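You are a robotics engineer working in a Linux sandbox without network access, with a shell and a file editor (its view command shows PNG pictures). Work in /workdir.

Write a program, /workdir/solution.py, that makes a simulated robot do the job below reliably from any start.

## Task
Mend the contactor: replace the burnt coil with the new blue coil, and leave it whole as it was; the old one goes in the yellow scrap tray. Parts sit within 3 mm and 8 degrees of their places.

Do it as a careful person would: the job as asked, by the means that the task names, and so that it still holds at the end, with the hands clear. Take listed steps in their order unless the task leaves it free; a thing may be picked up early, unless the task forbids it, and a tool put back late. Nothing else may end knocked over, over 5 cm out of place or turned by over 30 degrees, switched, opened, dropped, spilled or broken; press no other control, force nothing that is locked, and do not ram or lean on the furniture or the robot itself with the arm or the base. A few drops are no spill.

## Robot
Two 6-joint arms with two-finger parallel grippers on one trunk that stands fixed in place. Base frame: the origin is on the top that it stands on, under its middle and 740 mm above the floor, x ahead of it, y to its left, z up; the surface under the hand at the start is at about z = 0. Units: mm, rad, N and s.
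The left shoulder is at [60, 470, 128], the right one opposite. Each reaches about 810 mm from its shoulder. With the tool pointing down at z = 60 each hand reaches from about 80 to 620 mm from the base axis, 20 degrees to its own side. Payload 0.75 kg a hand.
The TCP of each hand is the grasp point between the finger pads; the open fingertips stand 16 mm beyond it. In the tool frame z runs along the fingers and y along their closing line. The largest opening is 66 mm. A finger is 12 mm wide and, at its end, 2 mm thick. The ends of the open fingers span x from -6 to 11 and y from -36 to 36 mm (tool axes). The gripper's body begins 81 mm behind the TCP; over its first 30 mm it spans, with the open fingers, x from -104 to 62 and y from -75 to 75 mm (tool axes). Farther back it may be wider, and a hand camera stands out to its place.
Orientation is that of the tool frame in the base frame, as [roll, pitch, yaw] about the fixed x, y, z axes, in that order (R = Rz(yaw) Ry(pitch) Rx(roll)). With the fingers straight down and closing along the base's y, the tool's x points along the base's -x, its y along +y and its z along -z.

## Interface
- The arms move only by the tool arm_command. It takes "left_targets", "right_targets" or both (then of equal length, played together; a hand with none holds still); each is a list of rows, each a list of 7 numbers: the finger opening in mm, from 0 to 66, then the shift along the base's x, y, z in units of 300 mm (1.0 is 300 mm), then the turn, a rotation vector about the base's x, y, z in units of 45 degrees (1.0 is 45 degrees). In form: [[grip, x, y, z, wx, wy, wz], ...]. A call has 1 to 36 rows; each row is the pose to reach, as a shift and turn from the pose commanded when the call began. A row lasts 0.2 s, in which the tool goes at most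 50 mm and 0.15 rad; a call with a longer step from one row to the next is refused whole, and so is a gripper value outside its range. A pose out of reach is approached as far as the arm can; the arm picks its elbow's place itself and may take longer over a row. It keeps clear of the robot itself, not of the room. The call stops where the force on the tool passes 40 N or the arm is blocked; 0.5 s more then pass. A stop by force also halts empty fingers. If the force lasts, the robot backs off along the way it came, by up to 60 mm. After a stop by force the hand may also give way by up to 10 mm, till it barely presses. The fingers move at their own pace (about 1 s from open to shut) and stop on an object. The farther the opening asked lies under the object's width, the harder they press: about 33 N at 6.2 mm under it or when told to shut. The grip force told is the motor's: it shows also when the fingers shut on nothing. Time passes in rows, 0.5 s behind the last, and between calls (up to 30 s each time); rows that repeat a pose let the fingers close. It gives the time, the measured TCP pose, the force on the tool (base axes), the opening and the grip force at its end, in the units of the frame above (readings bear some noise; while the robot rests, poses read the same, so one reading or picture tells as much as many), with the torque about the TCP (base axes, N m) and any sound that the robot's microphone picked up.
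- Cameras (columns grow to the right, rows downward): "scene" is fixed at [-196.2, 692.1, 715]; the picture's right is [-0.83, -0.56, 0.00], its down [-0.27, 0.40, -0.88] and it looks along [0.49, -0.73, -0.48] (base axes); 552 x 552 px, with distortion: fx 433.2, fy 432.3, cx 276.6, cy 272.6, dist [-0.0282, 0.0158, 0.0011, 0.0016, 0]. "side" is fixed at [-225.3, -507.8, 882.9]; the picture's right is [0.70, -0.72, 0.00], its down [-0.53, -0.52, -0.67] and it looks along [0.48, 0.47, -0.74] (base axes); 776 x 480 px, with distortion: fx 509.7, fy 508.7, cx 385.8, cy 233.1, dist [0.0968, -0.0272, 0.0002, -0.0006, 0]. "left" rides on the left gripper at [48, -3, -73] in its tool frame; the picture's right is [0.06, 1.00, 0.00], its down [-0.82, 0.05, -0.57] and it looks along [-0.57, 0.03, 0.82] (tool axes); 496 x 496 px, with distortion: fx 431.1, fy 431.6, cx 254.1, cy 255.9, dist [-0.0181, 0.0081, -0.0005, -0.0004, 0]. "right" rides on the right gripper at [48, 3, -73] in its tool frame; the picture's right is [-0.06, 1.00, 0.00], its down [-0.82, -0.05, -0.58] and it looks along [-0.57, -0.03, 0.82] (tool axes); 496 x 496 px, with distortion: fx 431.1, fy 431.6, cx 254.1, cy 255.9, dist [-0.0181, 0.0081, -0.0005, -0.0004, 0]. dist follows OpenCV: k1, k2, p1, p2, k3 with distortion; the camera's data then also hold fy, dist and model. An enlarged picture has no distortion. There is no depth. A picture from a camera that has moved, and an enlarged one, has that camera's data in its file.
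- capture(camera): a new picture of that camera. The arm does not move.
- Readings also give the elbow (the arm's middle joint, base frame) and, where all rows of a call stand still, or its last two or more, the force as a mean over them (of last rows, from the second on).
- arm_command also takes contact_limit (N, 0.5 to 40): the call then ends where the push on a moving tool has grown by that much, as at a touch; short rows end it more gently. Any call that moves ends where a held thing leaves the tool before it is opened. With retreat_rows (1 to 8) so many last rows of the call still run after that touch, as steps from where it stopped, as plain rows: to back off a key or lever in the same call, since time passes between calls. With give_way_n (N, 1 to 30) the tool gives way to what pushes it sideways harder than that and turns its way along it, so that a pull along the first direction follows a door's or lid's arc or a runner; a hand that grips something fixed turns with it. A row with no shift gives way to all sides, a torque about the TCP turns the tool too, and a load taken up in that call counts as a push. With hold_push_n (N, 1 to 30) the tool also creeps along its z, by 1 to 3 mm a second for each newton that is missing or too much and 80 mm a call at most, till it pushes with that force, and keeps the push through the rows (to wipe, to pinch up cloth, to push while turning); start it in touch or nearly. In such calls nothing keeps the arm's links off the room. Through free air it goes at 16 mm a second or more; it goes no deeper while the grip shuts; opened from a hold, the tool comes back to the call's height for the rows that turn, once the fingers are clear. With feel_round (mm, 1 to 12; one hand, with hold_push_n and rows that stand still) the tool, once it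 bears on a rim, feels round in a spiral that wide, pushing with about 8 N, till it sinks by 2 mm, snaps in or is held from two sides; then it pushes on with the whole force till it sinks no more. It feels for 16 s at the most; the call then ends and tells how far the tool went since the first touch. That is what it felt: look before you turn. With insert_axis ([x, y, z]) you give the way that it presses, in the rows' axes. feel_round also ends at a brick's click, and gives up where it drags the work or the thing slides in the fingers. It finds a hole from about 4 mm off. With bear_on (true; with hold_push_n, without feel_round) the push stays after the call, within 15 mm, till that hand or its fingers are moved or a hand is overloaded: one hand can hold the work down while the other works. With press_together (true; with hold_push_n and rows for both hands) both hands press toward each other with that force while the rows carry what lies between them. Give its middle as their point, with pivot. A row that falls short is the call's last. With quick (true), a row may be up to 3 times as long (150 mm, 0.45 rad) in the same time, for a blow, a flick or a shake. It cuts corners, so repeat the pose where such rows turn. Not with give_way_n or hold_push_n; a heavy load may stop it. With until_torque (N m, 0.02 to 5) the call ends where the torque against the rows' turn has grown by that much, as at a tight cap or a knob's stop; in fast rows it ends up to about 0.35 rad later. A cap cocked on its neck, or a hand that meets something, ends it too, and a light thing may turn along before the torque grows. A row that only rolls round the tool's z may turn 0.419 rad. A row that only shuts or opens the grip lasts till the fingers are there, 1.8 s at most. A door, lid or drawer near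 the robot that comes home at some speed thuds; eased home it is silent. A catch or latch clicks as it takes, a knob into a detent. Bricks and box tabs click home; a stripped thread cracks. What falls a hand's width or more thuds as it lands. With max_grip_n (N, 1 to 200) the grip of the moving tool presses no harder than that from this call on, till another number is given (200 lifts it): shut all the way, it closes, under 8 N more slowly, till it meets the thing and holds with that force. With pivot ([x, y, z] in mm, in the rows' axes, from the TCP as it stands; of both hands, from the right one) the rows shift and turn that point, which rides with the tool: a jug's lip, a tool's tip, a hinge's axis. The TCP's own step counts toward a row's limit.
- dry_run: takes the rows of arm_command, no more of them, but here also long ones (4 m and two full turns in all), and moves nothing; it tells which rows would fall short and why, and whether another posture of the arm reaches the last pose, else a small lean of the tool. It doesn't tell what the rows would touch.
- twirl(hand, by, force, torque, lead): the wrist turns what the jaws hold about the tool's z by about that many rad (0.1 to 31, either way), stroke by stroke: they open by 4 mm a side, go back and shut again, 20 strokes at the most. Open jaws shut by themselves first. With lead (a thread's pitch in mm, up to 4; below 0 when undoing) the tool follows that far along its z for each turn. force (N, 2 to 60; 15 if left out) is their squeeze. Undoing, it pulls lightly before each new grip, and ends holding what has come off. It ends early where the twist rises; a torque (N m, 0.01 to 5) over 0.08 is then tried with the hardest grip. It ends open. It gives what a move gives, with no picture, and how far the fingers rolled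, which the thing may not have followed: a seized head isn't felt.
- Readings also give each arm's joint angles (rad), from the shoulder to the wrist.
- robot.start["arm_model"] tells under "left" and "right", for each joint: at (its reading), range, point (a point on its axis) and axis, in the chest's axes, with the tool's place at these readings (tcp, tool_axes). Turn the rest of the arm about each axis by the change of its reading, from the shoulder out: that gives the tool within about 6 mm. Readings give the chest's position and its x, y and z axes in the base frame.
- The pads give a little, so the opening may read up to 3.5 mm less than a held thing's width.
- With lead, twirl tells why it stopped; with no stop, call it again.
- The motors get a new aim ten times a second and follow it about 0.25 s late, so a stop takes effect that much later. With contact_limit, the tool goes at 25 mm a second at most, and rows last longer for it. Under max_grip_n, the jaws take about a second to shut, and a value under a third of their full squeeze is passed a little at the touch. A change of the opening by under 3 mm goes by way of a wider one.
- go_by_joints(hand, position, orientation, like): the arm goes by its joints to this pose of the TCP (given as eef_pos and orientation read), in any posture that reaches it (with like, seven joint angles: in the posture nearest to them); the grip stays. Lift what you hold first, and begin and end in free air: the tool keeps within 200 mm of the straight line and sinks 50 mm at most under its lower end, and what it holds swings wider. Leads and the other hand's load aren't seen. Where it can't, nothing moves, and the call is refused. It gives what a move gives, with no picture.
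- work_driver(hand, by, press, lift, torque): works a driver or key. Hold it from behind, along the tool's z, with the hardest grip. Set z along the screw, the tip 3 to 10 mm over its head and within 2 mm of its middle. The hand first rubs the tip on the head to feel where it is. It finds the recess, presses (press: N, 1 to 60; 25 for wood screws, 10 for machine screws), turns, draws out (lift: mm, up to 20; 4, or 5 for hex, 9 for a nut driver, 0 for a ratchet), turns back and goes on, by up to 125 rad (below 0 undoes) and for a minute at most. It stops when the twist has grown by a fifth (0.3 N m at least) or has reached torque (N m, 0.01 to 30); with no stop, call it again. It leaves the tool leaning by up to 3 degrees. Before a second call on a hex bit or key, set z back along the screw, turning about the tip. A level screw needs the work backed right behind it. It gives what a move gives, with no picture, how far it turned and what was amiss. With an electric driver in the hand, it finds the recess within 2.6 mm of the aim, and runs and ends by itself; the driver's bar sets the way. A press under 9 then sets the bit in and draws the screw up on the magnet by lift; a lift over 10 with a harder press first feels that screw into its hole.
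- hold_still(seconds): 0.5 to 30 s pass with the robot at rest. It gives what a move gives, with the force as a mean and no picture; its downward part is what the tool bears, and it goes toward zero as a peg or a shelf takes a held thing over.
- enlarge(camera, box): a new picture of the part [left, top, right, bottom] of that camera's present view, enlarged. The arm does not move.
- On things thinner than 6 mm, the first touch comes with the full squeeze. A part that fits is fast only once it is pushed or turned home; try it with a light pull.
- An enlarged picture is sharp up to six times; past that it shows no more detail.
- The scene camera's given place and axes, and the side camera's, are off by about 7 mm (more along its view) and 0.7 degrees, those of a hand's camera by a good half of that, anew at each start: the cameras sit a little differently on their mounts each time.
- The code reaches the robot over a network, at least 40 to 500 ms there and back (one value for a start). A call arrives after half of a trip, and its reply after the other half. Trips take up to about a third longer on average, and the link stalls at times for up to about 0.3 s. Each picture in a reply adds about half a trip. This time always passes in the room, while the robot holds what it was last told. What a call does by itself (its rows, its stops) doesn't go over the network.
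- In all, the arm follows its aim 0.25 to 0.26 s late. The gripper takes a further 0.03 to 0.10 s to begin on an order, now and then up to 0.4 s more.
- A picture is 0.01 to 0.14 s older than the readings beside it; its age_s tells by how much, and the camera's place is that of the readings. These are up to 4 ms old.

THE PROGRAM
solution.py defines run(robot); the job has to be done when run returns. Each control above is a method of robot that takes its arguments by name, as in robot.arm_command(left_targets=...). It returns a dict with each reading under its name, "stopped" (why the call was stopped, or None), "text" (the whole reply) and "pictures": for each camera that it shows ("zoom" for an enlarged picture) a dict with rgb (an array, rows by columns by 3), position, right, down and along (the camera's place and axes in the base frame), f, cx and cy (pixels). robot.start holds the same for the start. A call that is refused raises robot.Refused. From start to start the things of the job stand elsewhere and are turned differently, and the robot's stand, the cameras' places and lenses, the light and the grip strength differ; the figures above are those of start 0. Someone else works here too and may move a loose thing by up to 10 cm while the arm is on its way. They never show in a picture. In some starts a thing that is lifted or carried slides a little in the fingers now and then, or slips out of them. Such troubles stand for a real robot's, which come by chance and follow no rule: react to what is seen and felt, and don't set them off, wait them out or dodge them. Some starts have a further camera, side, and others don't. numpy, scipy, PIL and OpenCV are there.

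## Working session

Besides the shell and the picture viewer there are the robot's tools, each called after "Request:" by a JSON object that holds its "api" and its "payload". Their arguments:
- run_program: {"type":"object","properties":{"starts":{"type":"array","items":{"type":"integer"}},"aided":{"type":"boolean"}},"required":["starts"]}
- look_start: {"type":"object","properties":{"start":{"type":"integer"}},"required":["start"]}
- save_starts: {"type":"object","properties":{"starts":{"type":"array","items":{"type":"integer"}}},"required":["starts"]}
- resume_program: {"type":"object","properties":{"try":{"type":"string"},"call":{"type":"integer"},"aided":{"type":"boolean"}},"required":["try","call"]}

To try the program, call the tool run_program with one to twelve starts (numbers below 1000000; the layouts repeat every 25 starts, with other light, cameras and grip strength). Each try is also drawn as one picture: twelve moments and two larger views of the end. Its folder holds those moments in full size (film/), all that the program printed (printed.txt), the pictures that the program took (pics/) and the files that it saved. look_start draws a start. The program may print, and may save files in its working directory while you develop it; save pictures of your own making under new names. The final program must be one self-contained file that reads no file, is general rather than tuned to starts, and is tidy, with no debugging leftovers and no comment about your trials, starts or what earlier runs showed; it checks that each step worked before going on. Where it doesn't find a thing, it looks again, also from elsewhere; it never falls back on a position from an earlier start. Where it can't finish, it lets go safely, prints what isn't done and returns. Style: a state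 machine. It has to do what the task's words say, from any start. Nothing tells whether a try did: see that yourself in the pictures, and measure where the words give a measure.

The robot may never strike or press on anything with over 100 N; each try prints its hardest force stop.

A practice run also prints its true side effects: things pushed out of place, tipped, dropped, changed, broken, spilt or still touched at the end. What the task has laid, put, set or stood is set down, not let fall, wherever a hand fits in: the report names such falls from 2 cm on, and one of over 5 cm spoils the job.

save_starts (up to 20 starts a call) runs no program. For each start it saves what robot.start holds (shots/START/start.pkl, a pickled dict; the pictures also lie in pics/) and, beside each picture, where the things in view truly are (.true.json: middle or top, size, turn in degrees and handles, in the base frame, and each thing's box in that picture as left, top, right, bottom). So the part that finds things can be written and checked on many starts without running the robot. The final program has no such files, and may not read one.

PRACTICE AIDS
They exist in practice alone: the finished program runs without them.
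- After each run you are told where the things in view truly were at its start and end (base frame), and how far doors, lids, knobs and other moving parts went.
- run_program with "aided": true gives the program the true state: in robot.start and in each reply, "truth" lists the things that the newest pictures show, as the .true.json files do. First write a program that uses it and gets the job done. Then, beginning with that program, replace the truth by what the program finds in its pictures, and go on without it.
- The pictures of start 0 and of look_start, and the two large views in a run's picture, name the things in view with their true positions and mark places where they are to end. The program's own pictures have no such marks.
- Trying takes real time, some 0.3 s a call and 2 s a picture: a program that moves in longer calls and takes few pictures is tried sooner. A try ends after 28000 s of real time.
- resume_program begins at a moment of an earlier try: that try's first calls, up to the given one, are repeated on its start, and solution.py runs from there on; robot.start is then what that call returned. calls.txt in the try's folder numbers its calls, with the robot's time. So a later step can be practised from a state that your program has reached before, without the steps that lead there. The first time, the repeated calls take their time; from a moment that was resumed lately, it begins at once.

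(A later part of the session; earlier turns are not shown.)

```bash
cd /workdir; cat src/c_vision.py
```

```text
# ---------------------------------------------------------------- fitting shapes to pictures

CELL = 2.5
MAP = np.dstack(np.meshgrid(np.arange(0, 560, CELL), np.arange(-520, 340, CELL), indexing='ij'))


class View:
    """An undistorted picture, its camera's pose and the things known to be in the way."""

    def __init__(self, picture):
        self.focal = np.array([picture['f'], picture.get('fy', picture['f'])])
        self.centre = np.array([picture['cx'], picture['cy']])
        rgb = picture['rgb']
        self.size = np.array(rgb.shape[1::-1])
        if 'dist' in picture:
            lens = np.array([[self.focal[0], 0, self.centre[0]], [0, self.focal[1], self.centre[1]], [0, 0, 1]])
            maps = cv2.initUndistortRectifyMap(lens, np.array(picture['dist'], float), None, lens,
                                               rgb.shape[1::-1], cv2.CV_32FC1)
            rgb = cv2.remap(rgb, *maps, cv2.INTER_CUBIC, borderMode=cv2.BORDER_REPLICATE)
        self.rgb = rgb
        left, _, right = np.linalg.svd(np.array([picture['right'], picture['down'], picture['along']]).T)
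        self.pose = frame(left @ right, picture['position'])
        log = np.log(cv2.GaussianBlur(rgb.astype(np.float32), (0, 0), 0.7) + 12)
        self.colour = np.dstack([log.mean(2), log[..., 0] - log[..., 1], log[..., 2] - log[..., 1]])
        self.free = np.zeros(rgb.shape[:2], np.uint8)
        self.free[3:-3, 3:-3] = 1
        self._slopes = self._kinds = None

    @property
    def eye(self):
        return self.pose[:3, 3]

    def depth(self, points):
        return (np.asarray(points, float) - self.eye) @ self.pose[:3, 2]

    def project(self, points):
        local = apply(inv(self.pose), points)
        return local[..., :2] / np.maximum(local[..., 2:], 1e-3) * self.focal + self.centre

    def rays(self, pixels):
        flat = (np.asarray(pixels, float) - self.centre) / self.focal
        return np.concatenate([flat, np.ones_like(flat[..., :1])], -1) @ self.pose[:3, :3].T

    def on_plane(self, pixels, height):
        rays = self.rays(pixels)
        return self.eye + rays * (height - self.eye[2]) / rays[..., 2:]

    def sample(self, image, pixels, outside=0):
        pixels = np.atleast_2d(pixels).astype(np.float32)
        grid = pixels if pixels.ndim == 3 else pixels[:, None]
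        values = cv2.remap(image, grid[..., 0], grid[..., 1], cv2.INTER_LINEAR, borderValue=outside)
        return values if pixels.ndim == 3 else values[:, 0]

    def shows(self, pixels):
        return self.sample(self.free, pixels) > 0

    def swung(self, pose, start, end):
        """The pose, swung about the camera so that what showed at one pixel shows at another."""
        old, new = unit(self.rays([start, end]))
        return frame(turn(np.cross(old, new)), self.eye) @ frame(pos=-self.eye) @ pose

    def hide_fingers(self, tool, opening):
        for outline in finger_outlines(opening):
            outer, tip, heel, inner = self.project(apply(tool, outline))
            far = [tip + 900 * unit(outer - tip), heel + 900 * unit(inner - heel)]
            corners = np.int32([far[0], tip, heel, far[1]])
            cv2.fillPoly(self.free, [corners], 0)
            cv2.polylines(self.free, [corners], True, 0, 7)

    def covered(self, pose, size):
        """The mask of the pixels that a box covers."""
        corners = self.project(apply(pose, box_corners(size)))
        outline = cv2.convexHull(np.int32(np.clip(corners, -3000, 3000)))
        return cv2.fillPoly(np.zeros_like(self.free), [outline], 1)

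    def hide_box(self, pose, size):
        self.free[cv2.dilate(self.covered(pose, size), np.ones((5, 5))) > 0] = 0

    def overlap(self, kind, pose, size):
        """How well a box covers just the pixels of this kind, from 0 to 1."""
        expected, found = (self.free * mask > 0 for mask in (self.covered(pose, size), self.kinds()[kind]))
        return (expected & found).sum() / max((expected | found).sum(), 1)

    def share(self, kind, pose, size):
        """The share of this kind among the pixels that a box covers."""
        expected = self.free * self.covered(pose, size) > 0
        return (expected & self.kinds()[kind]).sum() / max(expected.sum(), 1)

    def from_above(self, image, height):
        """An image of this view laid on the bench map at some height, and where it is in sight."""
        points = np.dstack([MAP, np.full(MAP.shape[:2], float(height))])
        pixels = self.project(points)
        return self.sample(image.astype(np.float32), pixels), self.shows(pixels) & (self.depth(points) > 20)

    def kinds(self):
        """Masks of the kinds of surface, told apart by their colour against that of the bench."""
        if self._kinds is None:
            colour = cv2.GaussianBlur(self.colour, (0, 0), 1.0)
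            laid, seen = self.from_above(colour, 0)
            greens = laid[seen & (abs(laid[..., 1] + 0.2) < 0.17) & (abs(laid[..., 2] + 0.14) < 0.16)]
            bench = MATERIALS['bench']
            if len(greens) > 200:       # a colour cast makes grey things greenish, but the bench is greener
                bench = np.median(greens[greens[:, 1] < np.percentile(greens[:, 1], 10) + 0.04], 0)
            light, red, blue = np.moveaxis(colour - bench, 2, 0)
            green = (abs(red + 0.03) < 0.09) & (abs(blue) < 0.13) & (light > -1)
            neutral = ~green & (abs(red - 0.17) < 0.17) & (abs(blue - 0.08) < 0.22)
            self._kinds = {'bench': green, 'pale': neutral & (light > -0.6),
                           'dark': ~green & (light < -0.45) & (blue < 0.35),
                           'red': (red > 0.45) & (blue > -0.3), 'blue': (blue > 0.35) & (red < 0),
                           'yellow': (blue < -0.21) & (red > 0.16)}
        return self._kinds

    def slopes(self):
        """Colour gradients at half size, and where they count."""
        if self._slopes is None:
            half = cv2.GaussianBlur(self.colour, (0, 0), 1.2)[::2, ::2]
            self._slopes = [cv2.Sobel(half, cv2.CV_32F, *order, scale=0.3) for order in ((1, 0), (0, 1))]
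        return self._slopes, self.free[::2, ::2]


def thinned(pixels, cell):
    """Indices that leave one of the pixels in each cell of a grid."""
    return np.sort(np.unique(np.round(pixels / cell) @ (1, 4096), return_index=True)[1])


class Edges:
    """The edge points of a shape that face a camera, with the contrast expected across each."""

    def __init__(self, view, shape, pose, others=(), most=900):
        points = apply(pose, shape.points)
        pixels = view.project(points)
        keep = (view.depth(points) > 12) & (abs(pixels - view.size / 2) < view.size / 2 + 60).all(1)
        index = np.flatnonzero(keep & shape.marked(pose))
        scene = [item for item in ((shape, pose), *others) if len(item[0].boxes)]
        rays = points[index] - view.eye
        reach = self._meet(scene, view.eye, rays)[0]
        index = index[(1 - reach) * np.linalg.norm(rays, axis=1) < 0.5]
        index = index[thinned(pixels[index], 3)]
        index = index[np.unique(np.linspace(0, len(index) - 1, min(most, len(index))).astype(int))]
        self.index, self.points, self.tangents = index, shape.points[index], shape.tangents[index]
        pixels, normals = self.place(view, pose)
        (_, ahead), (_, behind) = (self._meet(scene, view.eye, view.rays(pixels + side * normals))
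                                   for side in (1.5, -1.5))
        step = np.nan_to_num(ahead - behind) if len(shape.boxes) else np.tile([1.0, 0, 0], (len(index), 1))
        self.sign = np.sign(step[:, 0]) * (abs(step[:, 0]) > 0.6)
        hue = np.linalg.norm(step[:, 1:], axis=1)
        self.hue = unit(step[:, 1:]) * (hue > 0.12)[:, None]
        self.vivid = hue > 0.45
        self.weight = np.where((self.sign != 0) | (hue > 0.12), 1.0, 0.5)

    @staticmethod
    def _meet(scene, eye, rays):
        reach, colours = np.full(len(rays), np.inf), np.tile(MATERIALS['bench'], (len(rays), 1))
        for shape, pose in scene:
            near, colour = shape.cast(pose, eye, rays)
            colours = np.where((near < reach)[:, None], colour, colours)
            reach = np.minimum(near, reach)
        return reach, colours

    def place(self, view, pose):
        pixels = view.project(apply(pose, self.points))
        along = unit(view.project(apply(pose, self.points + 0.1 * self.tangents)) - pixels)
        return pixels, np.c_[-along[:, 1], along[:, 0]]

    def response(self, step):
        """How strongly colour steps (points x ... x 3) agree with each point's expected contrast."""
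        def each(values):
            return values.reshape((-1,) + (1,) * (step.ndim - 2)).astype(np.float32)
        sign = each(self.sign)
        light = np.where(sign == 0, abs(step[..., 0]), np.maximum(sign * step[..., 0], 0))
        hue = np.maximum(each(self.hue[:, 0]) * step[..., 1] + each(self.hue[:, 1]) * step[..., 2], 0)
        return np.where(each(self.vivid) > 0, np.minimum(light, 2 * hue) + hue, light + 2 * hue)


class Fit:
    """A fitted pose, its covariance, and the share of the edges in view that the picture bears out."""

    def __init__(self, pose, cov, support, count):
        self.pose, self.cov, self.support, self.count = pose, cov, support, count
        self.good = support > 0.6 and count >= 40
        self.merit = count * (support - 0.6)


def slide(view, edges, poses, reach, margin=8):
    """Slides each of some nearly equal poses over the picture; gives (score, pose) at the best places."""
    (slope_x, slope_y), free = view.slopes()
    pixels, normals = edges.place(view, poses[0])
    middle, reach = np.round(pixels / 2).astype(int), int(reach / 2)
    span = np.arange(-reach - margin, reach + margin + 1)
    rows = np.clip(middle[:, 1, None] + span, 0, free.shape[0] - 1)[:, :, None]
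    cols = np.clip(middle[:, 0, None] + span, 0, free.shape[1] - 1)[:, None, :]
    across, down = slope_x[rows, cols], slope_y[rows, cols]
    nx, ny = normals.T.astype(np.float32)[:, :, None, None, None]
    strength = edges.response(nx * across + ny * down) - 0.7 * abs(ny * across - nx * down)[..., 0]
    strength = np.maximum(strength, 0)
    maps = np.where(free[rows, cols] > 0, strength / (strength + 0.15), 0.25).astype(np.float32)
    maps = np.array([cv2.dilate(one, np.ones((2, 2))) for one in maps]) * edges.weight[:, None, None]
    windows = np.lib.stride_tricks.sliding_window_view(maps.astype(np.float32), (2 * reach + 1,) * 2, (1, 2))
    found = []
    for pose in poses:
        points = apply(pose, edges.points)
        start = np.clip(np.round(view.project(points) / 2 + 0.5).astype(int) - middle + margin, 0, 2 * margin)
        total = windows[np.arange(len(start)), start[:, 1], start[:, 0]].sum(0) / edges.weight.sum()
        row, col = np.unravel_index(total.argmax(), total.shape)
        centre = view.project(points.mean(0))
        found.append((float(total[row, col]), view.swung(pose, centre, centre + 2 * (np.array([col, row]) - reach))))
    return found


def refine(view, shape, pose, prior, cov, others=(), radii=(6, 4, 3, 2, 2)):
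    """Pulls the shape's edges onto the nearest matching edges of the picture."""
    stiffness, support, count = np.linalg.inv(cov), 0.0, 0
    information = stiffness
    for stage, radius in enumerate(radii):
        if stage in (0, 2):
            edges = Edges(view, shape, pose, others)
        if len(edges.points) < 10:
            break
        pixels, normals = edges.place(view, pose)
        offsets, strength = edge_offsets(view, edges, pixels, normals, radius)
        seen = view.shows(pixels) * edges.weight
        points = apply(pose, edges.points)
        local = apply(inv(view.pose), points)
        pull = normals * view.focal / local[:, 2:]
        pull = np.c_[pull, -(pull * local[:, :2]).sum(1) / local[:, 2]] @ view.pose[:3, :3].T
        jacobian = np.c_[pull, np.cross(points - pose[:3, 3], pull)]
        step, noise = np.zeros(6), 0.3 * radius
        for _ in range(4):
            misses = offsets - jacobian @ step
            weights = seen * strength / (1 + (misses / noise) ** 2) / (3 * noise) ** 2
            information = jacobian.T @ (weights[:, None] * jacobian) + stiffness
            step = np.linalg.solve(information, jacobian.T @ (weights * offsets) + stiffness @ gap(pose, prior))
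        pose = nudge(pose, step)
        borne = (abs(offsets - jacobian @ step) < 1.2) * np.minimum(2 * strength, 1)
        support, count = float(seen @ borne / max(seen.sum(), 1)), int((seen > 0).sum())
    return Fit(pose, np.linalg.inv(information), support, count)


def edge_offsets(view, edges, pixels, normals, radius):
    """For each edge point: how far along its normal the likeliest edge lies, and how clear it is."""
    span = np.arange(-radius - 1.5, radius + 1.6, 0.5)
    along = np.c_[normals[:, 1], -normals[:, 0]]
    grid = pixels[:, None] + span[:, None] * normals[:, None]
    profile = sum(view.sample(view.colour, grid + side * along[:, None]) for side in (-1.2, 0, 1.2)) / 3
    strength = edges.response(profile[:, 4:] - profile[:, :-4]) * view.shows(grid)[:, 2:-2]
    before, here, after = strength[:, :-2], strength[:, 1:-1], strength[:, 2:]
    peak = (here > before) & (here >= after) & (here > 0.02)
    offsets = span[3:-3] + 0.25 * (before - after) / np.minimum(before - 2 * here + after, -1e-6) * peak
    clear = peak * here / (here + 0.12)
    rows, best = np.arange(len(pixels)), (clear * np.exp(-(offsets / radius) ** 2)).argmax(1)
    return offsets[rows, best], clear[rows, best]


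def locate(view, shape, prior, cov, others=(), tries=60):
    """The best fit of a shape round a pose that is known up to the covariance `cov`."""
    first = refine(view, shape, prior, prior, cov, others)
    if first.support > 0.86 and first.count > 100:
        return first
    edges = Edges(view, shape, prior, others, most=320)
    if len(edges.points) < 10:
        return first
    centre = edges.place(view, prior)[0].mean(0)
    poses, shifts = [prior], [0.0]
    for step in np.random.default_rng(0).multivariate_normal(np.zeros(6), cov, tries):
        pose = nudge(prior, step)
        moved = edges.place(view, pose)[0].mean(0)
        poses.append(view.swung(pose, moved, centre))
        shifts.append(norm(moved - centre))
    found = slide(view, edges, poses, np.clip(1.3 * max(shifts), 6, 90))
    found.sort(key=lambda item: -item[0])
    fits = [refine(view, shape, pose, prior, cov, others) for _, pose in found[:4]]
    return max(fits + [first], key=lambda fit: fit.support * fit.count)


def find_fingers(view, tool, opening):
    """Fits the fingers in their own camera's view; the camera sits some millimetres off its given place."""
    arm = lever(tool[:3, 3] - view.eye)
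    doubt = arm @ spread([4.5, 4.5, 2], 0.25 * DEG, view.pose[:3, :3]) @ arm.T
    fits = [locate(view, finger_shape(opening), frame(pos=depth * view.pose[:3, 2]) @ tool, doubt)
            for depth in range(-16, 17, 4)]
    return max(fits, key=lambda fit: fit.support * min(fit.count, 100))


def outside(points, pose, half):
    """How far points lie outside a level rectangle with these half sizes."""
    return (abs((points[..., :2] - pose[:2, 3]) @ on_level(pose, 0)[:2, :2]) - half).max(-1)


def stencil(half, yaw, rim=0.0):
    """How far each cell of a small map lies outside a turned rectangle in its middle."""
    count = math.ceil((norm(half) + rim) / CELL)
    span = np.arange(-count, count + 1) * CELL
    return outside(np.dstack(np.meshgrid(span, span, indexing='ij')), level(yaw=yaw), half)


def patches(view, kind, size, height, most=3):
    """Poses at which the view shows a level rectangle of this kind of surface, the likeliest first."""
    laid, seen = view.from_above(view.kinds()[kind], height + size[2])
    laid, seen = laid * seen, seen.astype(np.float32)
    cells, count = np.argwhere(laid > 0.5), int(norm(size[:2]) / 2 / CELL) + 4
    if len(cells) < 20:
        return []
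    window = tuple(slice(max(low - count, 0), high + count) for low, high in zip(cells.min(0), cells.max(0)))
    places, yaws, scores = MAP[window], np.arange(0, 180, 10) * DEG, []
    for yaw in yaws:
        beyond, shares = stencil(size[:2] / 2, yaw, 10), []
        for zone in (beyond <= 0, (beyond > 1) & (beyond < 9)):
            found, in_sight = (cv2.filter2D(image[window], -1, np.float32(zone / zone.sum()),
                                            borderType=cv2.BORDER_CONSTANT) for image in (laid, seen))
            shares.append(found / np.maximum(in_sight, 0.6))
        scores.append(shares[0] - shares[1] - 0.4 * (1 - in_sight))
    best, score, found = np.argmax(scores, 0), np.max(scores, 0), []
    while len(found) < most and score.max() > 0.25:
        cell = np.unravel_index(score.argmax(), score.shape)
        found.append(level(*places[cell], height, yaws[best[cell]]))
        score[np.linalg.norm(places - places[cell], axis=2) < 0.7 * size[0]] = 0
    return found


def spots(view, kind, size, floors, near, most=12):
    """Points round which the view shows much of this kind; `floors` lists (height, mask of the map)."""
    scores, found = [], []
    for height, mask in floors:
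        laid, seen = view.from_above(view.kinds()[kind], height + size[2] / 2)
        share = cv2.GaussianBlur(laid * seen, (0, 0), size[1] / 2.5 / CELL) * mask
        scores.append((share > 0.2) * (share + 1 - np.linalg.norm(MAP - near[:2], axis=2) / 200))
    scores = np.array(scores)
    while len(found) < most and scores.max() > 0:
        floor, *cell = np.unravel_index(scores.argmax(), scores.shape)
        found.append(np.r_[MAP[tuple(cell)], floors[floor][0]])
        scores[floor, np.linalg.norm(MAP - found[-1][:2], axis=2) < 30] = 0
    return found


def hide_known(view, solids):
    """Hides the edges that known things account for, so that nothing else is fitted to them."""
    known = np.zeros_like(view.free)
    for shape, pose in solids:
        edges = Edges(view, shape, pose, solids)
        if len(edges.points):
            pixels, normals = edges.place(view, pose)
            offsets, strength = edge_offsets(view, edges, pixels, normals, 3)
            for pixel in (pixels + offsets[:, None] * normals)[strength > 0.3]:
                cv2.circle(known, np.int32(pixel), 4, 1, -1)
    view.free[known > 0] = 0


def edge_maps(view, kind):
    """At half size, for each of twelve directions: how well each pixel does as an edge of this kind."""
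    (slope_x, slope_y), free = view.slopes()
    near, maps = cv2.dilate(np.uint8(view.kinds()[kind]), np.ones((11, 11)))[::2, ::2], []
    for angle in np.arange(12) * 15 * DEG:
        across, along = (abs(math.cos(way) * slope_x + math.sin(way) * slope_y) @ np.float32([1, 2, 2])
                         for way in (angle + math.pi / 2, angle))
        strength = np.maximum(across - 1.5 * along, 0) * free
        maps.append(np.where(free, cv2.dilate(strength / (strength + 0.12), np.ones((3, 3))) * near - 0.4, -0.1))
    return np.float32(maps)


def attitudes(size):
    """Turns that a fallen part may have: on its foot, its top, its side or its end, or leaning."""
    square = [(0, 0, 180), (180, 0, 180), (90, 0, 360), (0, 90, 360)][:3 + (size[0] < 3 * size[2])]
    angles = [(roll, pitch, yaw) for roll, pitch, span in square for yaw in range(0, span, 6)]
    angles += [(*lean, yaw) for lean in ((28, 0), (56, 0), (115, 0), (152, 0), (0, 24), (0, 50), (0, 156))
               for yaw in range(0, 360, 9)]
    return Rotation.from_euler('xyz', angles, degrees=True).as_matrix()


def tumbles(view, kind, shape, size, points, most=16, reach=20):
    """Rough poses of a shape that may lie any way round over one of the points, the likeliest first."""
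    maps = np.pad(edge_maps(view, kind), [(0, 0), (2 * reach,) * 2, (2 * reach,) * 2], constant_values=-0.1)
    windows = np.lib.stride_tricks.sliding_window_view(maps, (2 * reach + 1,) * 2, (1, 2))
    found, chosen = [], []
    for point, rot in itertools.product(points, attitudes(size)):
        centre = view.project(point + UP * size[2] / 2)
        pose = frame(rot, view.on_plane(centre, point[2] + abs(rot[2]) @ size / 2) - rot[:, 2] * size[2] / 2)
        marks = np.flatnonzero(shape.marked(pose))
        marks = marks[::max(len(marks) // 150, 1)]
        placed = apply(pose, shape.points[marks])
        pixels, ahead = view.project([placed, placed + shape.tangents[marks] @ rot.T])
        facing = np.flatnonzero(shape.cast(pose, view.eye, placed - view.eye)[0] > 0.998)
        facing = facing[thinned(pixels[facing], 7)]
        ways = np.round(np.arctan2(*(ahead - pixels)[facing].T[::-1]) / (15 * DEG)).astype(int) % 12
        cells = np.clip(np.round(pixels[facing] / 2).astype(int) + reach, 0, np.array(windows.shape[2:0:-1]) - 1)
        total = windows[ways, cells[:, 1], cells[:, 0]].sum(0)
        shift = 2 * (np.array(np.unravel_index(total.argmax(), total.shape)[::-1]) - reach)
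        found.append((total.max(), pose, centre, centre + shift))
    for _, *slid in sorted(found, key=lambda item: -item[0])[:20 * most]:
        pose = view.swung(*slid)
        if len(chosen) < most and all(miss(pose, other) > 12 for other in chosen):
            chosen.append(pose)
    return chosen
```

```bash
cd /workdir; cat src/d_arm.py src/e_room.py
```

```text
# ---------------------------------------------------------------- the arms

OPEN = 66.0
DOWN = frame(np.diag([1.0, -1.0, -1.0]))
JOINTS = [0, 1, 3, 4, 5, 6]
UPPER_ARM, FOREARM, HAND = 306.0, 300.0, 200.0
PLAY = np.array([0.0015, 0.008, 0.005, 0.002, 0.002, 0.002])    # half the dead band of each joint
PLAIN_POSTURE = [0, 0, 0, 1.5, 0, 1.5, 0]
JOINT_ERROR = np.array([1.0, 1.0, 1.2, 1.8, 2.5, 4.0]) * DEG


class Setback(Exception):
    """Something did not go as planned; the step is to be taken up again."""


def heading_of(tool):
    """The way that a downward hand's camera looks."""
    return math.atan2(-tool[1, 0], -tool[0, 0])


def downward(x, y, z, heading):
    return level(x, y, z, heading + math.pi) @ DOWN


def points_down(tool):
    return tool[2, 2] < -0.6


class Arm:
    """One arm with its camera. It learns from its pictures how far its readings are off.

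    The filter's state: six joint offsets, a pose error that drifts as the arm moves, and the
    x, y and yaw of the contactor.
    """

    def __init__(self, robot, side):
        self.robot, self.side, self.reply = robot, side, robot.start
        self.model = robot.start['arm_model'][side]
        self.chest = np.array(robot.start['chest position'], float)
        self.shoulder = self.chest + self.model['point'][1]
        self.drift = spread(1.0, 0.25 * DEG)
        self.state = np.zeros(15)
        self.cov = np.diag(np.r_[JOINT_ERROR ** 2, np.diag(self.drift), np.zeros(3)])
        self.slack = np.zeros(6)
        self.grip = OPEN
        self.sounds = ''
        self.load = None        # the part in the fingers
        self.hold = None        # its pose in the tool frame
        self.mount, self.mount_support = None, -1.0     # the camera in the tool frame, and how sure that is
        self.view_of(robot.start['pictures'][side])

    # ---- readings

    def reading(self, name):
        return self.reply[f'{self.side}_{name}']

    @property
    def read_pose(self):
        return frame(Rotation.from_euler('xyz', self.reading('orientation')).as_matrix(), self.reading('eef_pos'))

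    def jacobian(self):
        moved, columns = np.eye(4), []
        for joint in JOINTS:
            point, axis = apply(moved, self.model['point'][joint]), moved[:3, :3] @ self.model['axis'][joint]
            columns.append(np.r_[np.cross(axis, self.reading('eef_pos') - self.chest - point), axis])
            swing = turn(axis * (self.reading('joint angles')[joint] - self.model['at'][joint]))
            moved = frame(swing, point - swing @ point) @ moved
        return np.array(columns).T

    def effect(self):
        """How the filter's state shifts and turns the tool."""
        return np.hstack([self.jacobian(), np.eye(6), np.zeros((6, 3))])

    @property
    def pose(self):
        return nudge(self.read_pose, self.effect() @ self.state)

    # ---- seeing

    def look(self):
        return self.view_of(self.robot.capture(camera=self.side)['pictures'][self.side])

    def view_of(self, picture):
        view, opening = View(picture), self.reading('opening')
        if self.mount_support < 0.93 and self.load is None:
            fingers = find_fingers(view, self.read_pose, opening)
            if fingers.support > self.mount_support:
                self.mount, self.mount_support = inv(fingers.pose) @ view.pose, fingers.support
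        view.pose = self.pose @ self.mount
        view.hide_fingers(self.pose, opening)
        return view

    def sight(self, view, shape, pose, doubt, others=(), landmark=False, learn=True):
        """Fits a thing that is at `pose` up to the covariance `doubt`; gives the fit or None."""
        seen = -lever(pose[:3, 3] - self.pose[:3, 3]) @ self.effect()
        seen[[0, 1, 5], [12, 13, 14]] = landmark
        expected = seen @ self.cov @ seen.T + doubt
        fit = locate(view, shape, pose, expected, others)
        surprise = gap(pose, fit.pose)
        if not fit.good or surprise @ np.linalg.solve(expected, surprise) > 50:
            return None
        if learn:
            gain = self.cov @ seen.T @ np.linalg.inv(expected)
            self.state += gain @ surprise
            self.cov -= gain @ (expected - fit.cov) @ gain.T
            fit.pose = self.pose @ self.mount @ inv(view.pose) @ fit.pose
            view.pose = self.pose @ self.mount
        return fit

    def set_landmark(self, pose, shift, angle):
        self.state[12:] = *pose[:2, 3], yaw_of(pose)
        self.cov[12:], self.cov[:, 12:] = 0, 0
        self.cov[12:, 12:] = np.diag([shift, shift, angle * DEG]) ** 2

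    @property
    def landmark(self):
        return level(*self.state[12:14], 0, self.state[14])

    # ---- posture

    def wrist_roll(self, tool):
        away = tool[:2, 3] - self.shoulder[:2]
        return wrap(math.atan2(away[1], away[0]) - heading_of(tool))

    def posture(self, tool):
        """How far the wrist is from the shoulder at this pose of the tool, and where the elbow is."""
        wrist = apply(tool, (0, 0, -HAND)) - self.shoulder
        reach, out = norm(wrist), norm(wrist[:2])
        rise = math.atan2(wrist[2], out) + math.acos(
            np.clip((UPPER_ARM ** 2 + reach ** 2 - FOREARM ** 2) / (2 * UPPER_ARM * reach), -1, 1))
        return reach, self.shoulder + UPPER_ARM * np.r_[wrist[:2] / out * math.cos(rise), math.sin(rise)]

    def line(self, start, end, pace):
        """Poses from start to end, turning the way that the wrist can."""
        swing = wrap(heading_of(end) - heading_of(start))
        swing += 2 * math.pi * round((self.wrist_roll(start) - self.wrist_roll(end) - swing) / (2 * math.pi))
        swing *= points_down(start) and points_down(end)
        rest = gap(start, nudge(end, [0, 0, 0, 0, 0, -swing]))
        count = math.ceil(max(norm(rest[:3]) / pace, (abs(swing) + norm(rest[3:])) / 0.125, 1))
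        return [nudge(nudge(start, rest * share), [0, 0, 0, 0, 0, swing * share])
                for share in np.arange(1, count + 1) / count]

    # ---- moving

    def command(self, steps, **options):
        """Runs rows, each a step from the commanded pose; gives why they were stopped, or None."""
        rows = [[float(value) for value in (self.grip, *step[:3] / 300, *step[3:] / (45 * DEG))] for step in steps]
        return self.take_in(self.robot.arm_command(**{f'{self.side}_targets': rows}, **options))

    def take_in(self, reply):
        """Notes the reply to a move; gives why that was stopped, or None."""
        before, self.reply = self.read_pose, reply
        self.sounds += ''.join(line for line in self.reply['text'].splitlines() if line.startswith('heard'))
        moved = gap(before, self.read_pose)
        kept = np.ones(15)
        kept[6:12] = 0.98 * math.exp(-norm(moved[:3]) / 300 - norm(moved[3:]) / 2)
        self.state *= kept
        self.cov *= np.outer(kept, kept)
        self.cov[6:12, 6:12] += (1 - kept[6] ** 2) * self.drift
        if self.load and self.reading('opening') < self.load.width(inv(self.hold)) / 2:
            lost, self.load, self.grip = self.load, None, OPEN
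            lost.pose, lost.flat = self.pose @ self.hold, False
            raise Setback(f'the {lost.name} slipped out of the fingers')
        return self.reply['stopped']

    def follow(self, poses, **options):
        """Takes the tool through the poses, first taking up the slack of the joints that are to turn."""
        while poses:
            batch, poses = poses[:20], poses[20:]
            jacobian, error = self.jacobian(), self.effect() @ self.state
            steps = [gap(self.read_pose, nudge(pose, -error)) for pose in batch]
            first, last = np.linalg.solve(jacobian, np.array([steps[:3][-1], steps[-1] - ([0] + steps)[-2]]).T).T
            take_up = (PLAY * np.sign(first) - self.slack) * np.clip(abs(first) / 0.002 - 0.5, 0, 1)
            self.slack = np.clip(self.slack + take_up + last * min(len(steps) - 1, 3), -PLAY, PLAY)
            stopped = self.command(paced([step + jacobian @ take_up for step in steps]), **options)
            if stopped:
                return stopped
        return None

    def go(self, poses):
        stopped = self.follow(poses)
        if stopped:
            raise Setback(f'the {self.side} arm was stopped: {stopped}')

    def move(self, target, pace):
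        self.go(self.line(self.pose, target, pace))

    def swing(self, target):
        """Goes by the joints to a pose that asks for quite another posture."""
        stopped = self.take_in(self.robot.go_by_joints(
            hand=self.side, position=target[:3, 3].tolist(), like=PLAIN_POSTURE,
            orientation=Rotation.from_matrix(target[:3, :3]).as_euler('xyz').tolist()))
        if stopped:
            raise Setback(f'the {self.side} arm was stopped: {stopped}')

    def reach(self, target):
        """Goes through free air to any pose; to one that points sideways with the camera on top at first."""
        if not points_down(target):
            along = target[:3, 2]
            top = unit(UP - along * along[2])
            self.swing(frame(np.c_[top, np.cross(along, top), along], target[:3, 3]))
        self.move(target, 25)

    def settle(self, target, tolerance):
        """Closes in on a pose that is nearly reached; tells whether the fingers are free to get there."""
        for _ in range(2):
            if miss(self.pose, target) < tolerance:
                break
            along = self.pose[:3, 2]
            if gap(self.pose, target)[:3] @ along > 2.5 and self.reading('ft_force') @ along < -12:
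                return False
            self.move(target, 12)
        return True

    def press(self, force, seconds, over=None, **options):
        """Lets the tool sink for so long, bearing on what it meets with this force; it may slide over to a pose."""
        rows, options = round(seconds / 0.2), dict(options, hold_push_n=force, insert_axis=[0, 0, -1])
        if over is None:
            self.command([np.zeros(6)] * rows, **options)
        else:
            self.follow([raised(over, self.pose[2, 3] - over[2, 3] - 1)] * rows, **options)

    def set_fingers(self, opening):
        self.grip = opening
        self.command([np.zeros(6)] * 2)

    def let_go(self, opening=OPEN):
        """Opens the fingers and draws them off."""
        if self.load:
            self.load.pose, self.load = self.pose @ self.hold, None
        self.set_fingers(opening)
        self.move(backed(self.pose, 32), 8)
        if opening != OPEN:
            self.set_fingers(OPEN)


def paced(steps):
    """The steps, with more put between wherever one row would be too long."""
    rows, last = [], np.zeros(6)
    for step in steps:
        change = gap(nudge(np.eye(4), last), nudge(np.eye(4), step))
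        count = math.ceil(max(norm(change[:3]) / 48, norm(change[3:]) / 0.145, 1))
        rows += [last + (step - last) * (index + 1) / count for index in range(count)]
        last = step
    return rows


# ---------------------------------------------------------------- room to move

HOUSING = np.array([150.0, 100.0, 86.0])
BODY = np.array([56.0, 38.0])       # half sizes of the contactor without its base plate
CRUISE = 46.0               # at this height fingers and load pass over what lies on the bench
LONGEST_REACH = 588.0
WALL_GAP = 485.0            # how far to the contactor's right the side wall lets the elbow go
MAST_RADIUS = 45.0
MEETING = np.array([240.0, 0.0, 230.0])     # where one hand passes a part to the other
LEAFLET_WIDTH, LEAFLET_HEIGHT, LEAFLET_LEAN = 420.0, 265.0, 0.5
# The corners of the gripper's body and camera, and the fingertips, in the tool frame.
BULK = np.array([(x, side * y, z) for side in (-1, 1) for x, y, z in (
    (-104, 25, -81), (-30, 75, -81), (30, 75, -81), (66, 18, -62), (40, 18, -55), (5, 38, 10))])


def nearest(points, solids):
    """How near the points come to any of the solids, given as (shape, pose)."""
    return min(shape.distance(pose, points) for shape, pose in solids)


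def clearance(tool, opening, solids):
    return nearest(apply(tool, gripper_shape(opening).points), solids)


def clear_stroke(tool, opening, width, solids):
    """Whether the fingertips meet none of the solids as they come in open and then close to a width."""
    way = list(itertools.product((opening / 2, opening / 2 + 2.5), np.arange(FINGERTIP, -70, -4)))
    way += [(y, FINGERTIP) for y in np.arange(width / 2 + 1, opening / 2, 1.5)]
    points = [(x, side * y, z) for x, side, (y, z) in itertools.product((-3, 4, 11), (-1, 1), way)]
    return nearest(apply(tool, points), solids) > 0


class Room:
    """What is known of the free bench, the leaflet and the contactor, and the routes that follow."""

    def __init__(self):
        self.housing = None
        self.top = 102.0
        self.leaflet = None     # a pose on its foot line, x pointing behind it
        self.ends = (-LEAFLET_WIDTH, LEAFLET_WIDTH)
        self.bare = np.zeros(MAP.shape[:2], bool)

    def is_bare(self, points):
        cells = np.round((points[..., :2] - MAP[0, 0]) / CELL).astype(int)
        inside = np.clip(cells, 0, np.array(self.bare.shape) - 1)
        return self.bare[inside[..., 0], inside[..., 1]] & (inside == cells).all(-1)

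    def chart(self, view):
        """Enters the bare bench that a view shows."""
        bench, seen = view.from_above(view.kinds()['bench'], 0)
        bench = cv2.medianBlur(np.uint8(bench > 0.5), 3) > 0
        slant = np.linalg.norm(MAP - view.eye[:2], axis=2) / view.eye[2]
        self.bare |= bench & seen & (slant < 1.5)
        if self.leaflet is not None:
            ends = [self.leaflet_end(side) for side in (-1, 1)]
            if ends[1] - ends[0] > LEAFLET_WIDTH - 15:
                self.ends = ends

    def leaflet_end(self, side):
        """Where, along the leaflet's foot line, bare bench begins behind it."""
        for along in side * np.arange(0, LEAFLET_WIDTH, 5.0):
            if self.is_bare(apply(self.leaflet, [(30, along, 0), (30, along + side * 10, 0)])).all():
                break
        return along

    def open_places(self, half, yaw, taken):
        """For each map cell, the room round a rectangle laid there; `taken` lists (pose, half sizes)."""
        free = cv2.morphologyEx(np.uint8(self.bare), cv2.MORPH_CLOSE, np.ones((3, 3)))
        for pose, extent in taken:
            free[outside(MAP, pose, extent) < 0] = 0
        fits = cv2.erode(free, np.uint8(stencil(half, yaw) <= 0), borderValue=0)
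        return cv2.distanceTransform(fits, cv2.DIST_L2, 3) * CELL

    def find_leaflet(self, view):
        """Looks for a long straight line where the bench ends at something wide and pale."""
        bench, seen = view.from_above(view.kinds()['bench'], 0)
        bench, other = (bench > 0.5) & seen, (bench <= 0.5) & seen
        rows = int(60 / CELL)
        foot = bench[:-rows - 1] & np.lib.stride_tricks.sliding_window_view(other[1:], rows, 0)[:-1].all(2)
        points = MAP[:-rows - 1][foot]
        points = points[points[:, 0] > self.housing[0, 3] + HOUSING[1] / 2]
        best = points[:0]
        for yaw in np.arange(-35, 36) * DEG:
            depth = points @ (math.cos(yaw), math.sin(yaw))
            near = abs(depth - depth[:, None]) < 1.5 * CELL
            if len(points) and near.sum(1).max() > len(best):
                best, facing = points[near[near.sum(1).argmax()]], yaw
        if len(best) * CELL > 90:
            self.leaflet = level(*best.mean(0), 0, facing)
        return self.leaflet is not None

    def leaflet_gaps(self, points):
        """How far each point is from the leaflet."""
        if self.leaflet is None:
            return np.full(points.shape[:-1], np.inf)
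        behind, along, up = np.moveaxis(apply(inv(self.leaflet), points), -1, 0)
        return np.max([LEAFLET_LEAN * up - behind, self.ends[0] - along, along - self.ends[1], up - LEAFLET_HEIGHT], 0)

    def hide_leaflet(self, view):
        pixels = np.dstack(np.meshgrid(*map(np.arange, view.size)))
        view.free[(view.rays(pixels)[..., 2] >= 0) | (self.leaflet_gaps(view.on_plane(pixels, 0)) < 3)] = 0

    def margins(self, arm, tool):
        """For each limit on a pose of the tool: the room to spare, and the way that gives more."""
        bulk = apply(tool, BULK)
        reach, elbow = arm.posture(tool)
        outward = np.r_[unit(tool[:2, 3] - arm.shoulder[:2]), 0]
        wall = arm.shoulder[1] - 35 if self.housing is None else self.housing[1, 3] - WALL_GAP
        return [(LONGEST_REACH - reach, -outward),
                (elbow[1] - wall if arm.side == 'right' else arm.shoulder[1] + 60 - elbow[1], outward),
                (norm(tool[:2, 3] - arm.shoulder[:2]) - 170, outward),
                (self.leaflet_gaps(bulk).min() - 15, np.array([-1, 0, 0])),
                (np.linalg.norm(bulk[:, :2], axis=1).min() - MAST_RADIUS, np.r_[unit(tool[:2, 3]), 0])]

    def margin(self, arm, tool, beside_housing=True):
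        spare = [room for room, _ in self.margins(arm, tool)] + [150 * (2.9 - abs(arm.wrist_roll(tool)))]
        if beside_housing and self.housing is not None:
            bulk = apply(tool, BULK)
            spare.append(np.maximum(outside(bulk, self.housing, BODY), bulk[:, 2] - self.top).min() - 6)
        return min(spare)

    def margin_to_work(self, arm, tool, beside_housing=True):
        """The room to spare at a pose and just over it."""
        return min(self.margin(arm, tool, beside_housing), self.margin(arm, raised(tool, 35), False))

    def eased(self, arm, tool):
        """The pose, shifted sideways as far as its limits ask."""
        for _ in range(30):
            spare, way = min(self.margins(arm, tool), key=lambda limit: limit[0])
            if spare >= 0:
                break
            tool = nudge(tool, np.r_[way * min(1 - spare, 10), 0, 0, 0])
        return tool

    def aloft(self, arm, tool):
        """The pose, raised until the hand and its load pass over everything near."""
        points = apply(tool, np.vstack([BULK, [(5, side * 40, FINGERTIP) for side in (-1, 0, 1)]]))
        if arm.load:
            points = np.vstack([points, apply(tool @ arm.hold, box_corners(arm.load.size))])
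        floor = self.top + 15
        if self.housing is not None:
            floor = np.maximum(CRUISE, floor - 1.2 * np.maximum(outside(points, self.housing, BODY) - 25, 0))
        return raised(tool, max((floor - points[:, 2]).max(), 0))

    def station(self, arm):
        """A pose in free air, from which the hand can swing up to meet the other."""
        side = np.sign(arm.shoulder[1])
        return self.eased(arm, downward(MEETING[0], side * 260, MEETING[2] + 10, -side))

    def travel(self, arm, target):
        """Takes the tool to the target, or as little over it as is safe to move at."""
        if not points_down(arm.pose):
            arm.move(backed(arm.pose, 70), 20)
            arm.swing(self.station(arm))
        end = self.aloft(arm, self.eased(arm, self.aloft(arm, target)))
        for _ in range(3):
            start = self.aloft(arm, arm.pose)
            if start[2, 3] > arm.pose[2, 3] + 4:
                arm.go([self.eased(arm, pose) for pose in arm.line(arm.pose, start, 12)])
            route = [self.aloft(arm, self.eased(arm, self.aloft(arm, pose)))
                     for pose in arm.line(arm.pose, end, 22 if arm.load else 32)]
            arm.go(route + [end])
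            if miss(arm.pose, end) < 25:
                break
        arm.settle(end, 6)

    def viewpoint(self, arm, point, height, slant):
        """A pose with the camera `height` over a point and that point `slant` ahead of the vertical, or None."""
        best, least = None, np.inf
        for heading in heading_of(arm.pose) + np.arange(-6, 6) * 30 * DEG:
            back = (height * math.tan(slant) - arm.mount[0, 3]) * np.array([math.cos(heading), math.sin(heading)])
            ideal = self.aloft(arm, downward(*point[:2] - back, point[2] + height + arm.mount[2, 3], heading))
            tool = self.eased(arm, ideal)
            shift = norm(tool[:3, 3] - ideal[:3, 3])
            cost = shift + 12 * abs(arm.wrist_roll(tool) - arm.wrist_roll(arm.pose))
            if shift < 0.4 * height and self.margin(arm, tool) > -1 and cost < least:
                best, least = tool, cost
        return best
```

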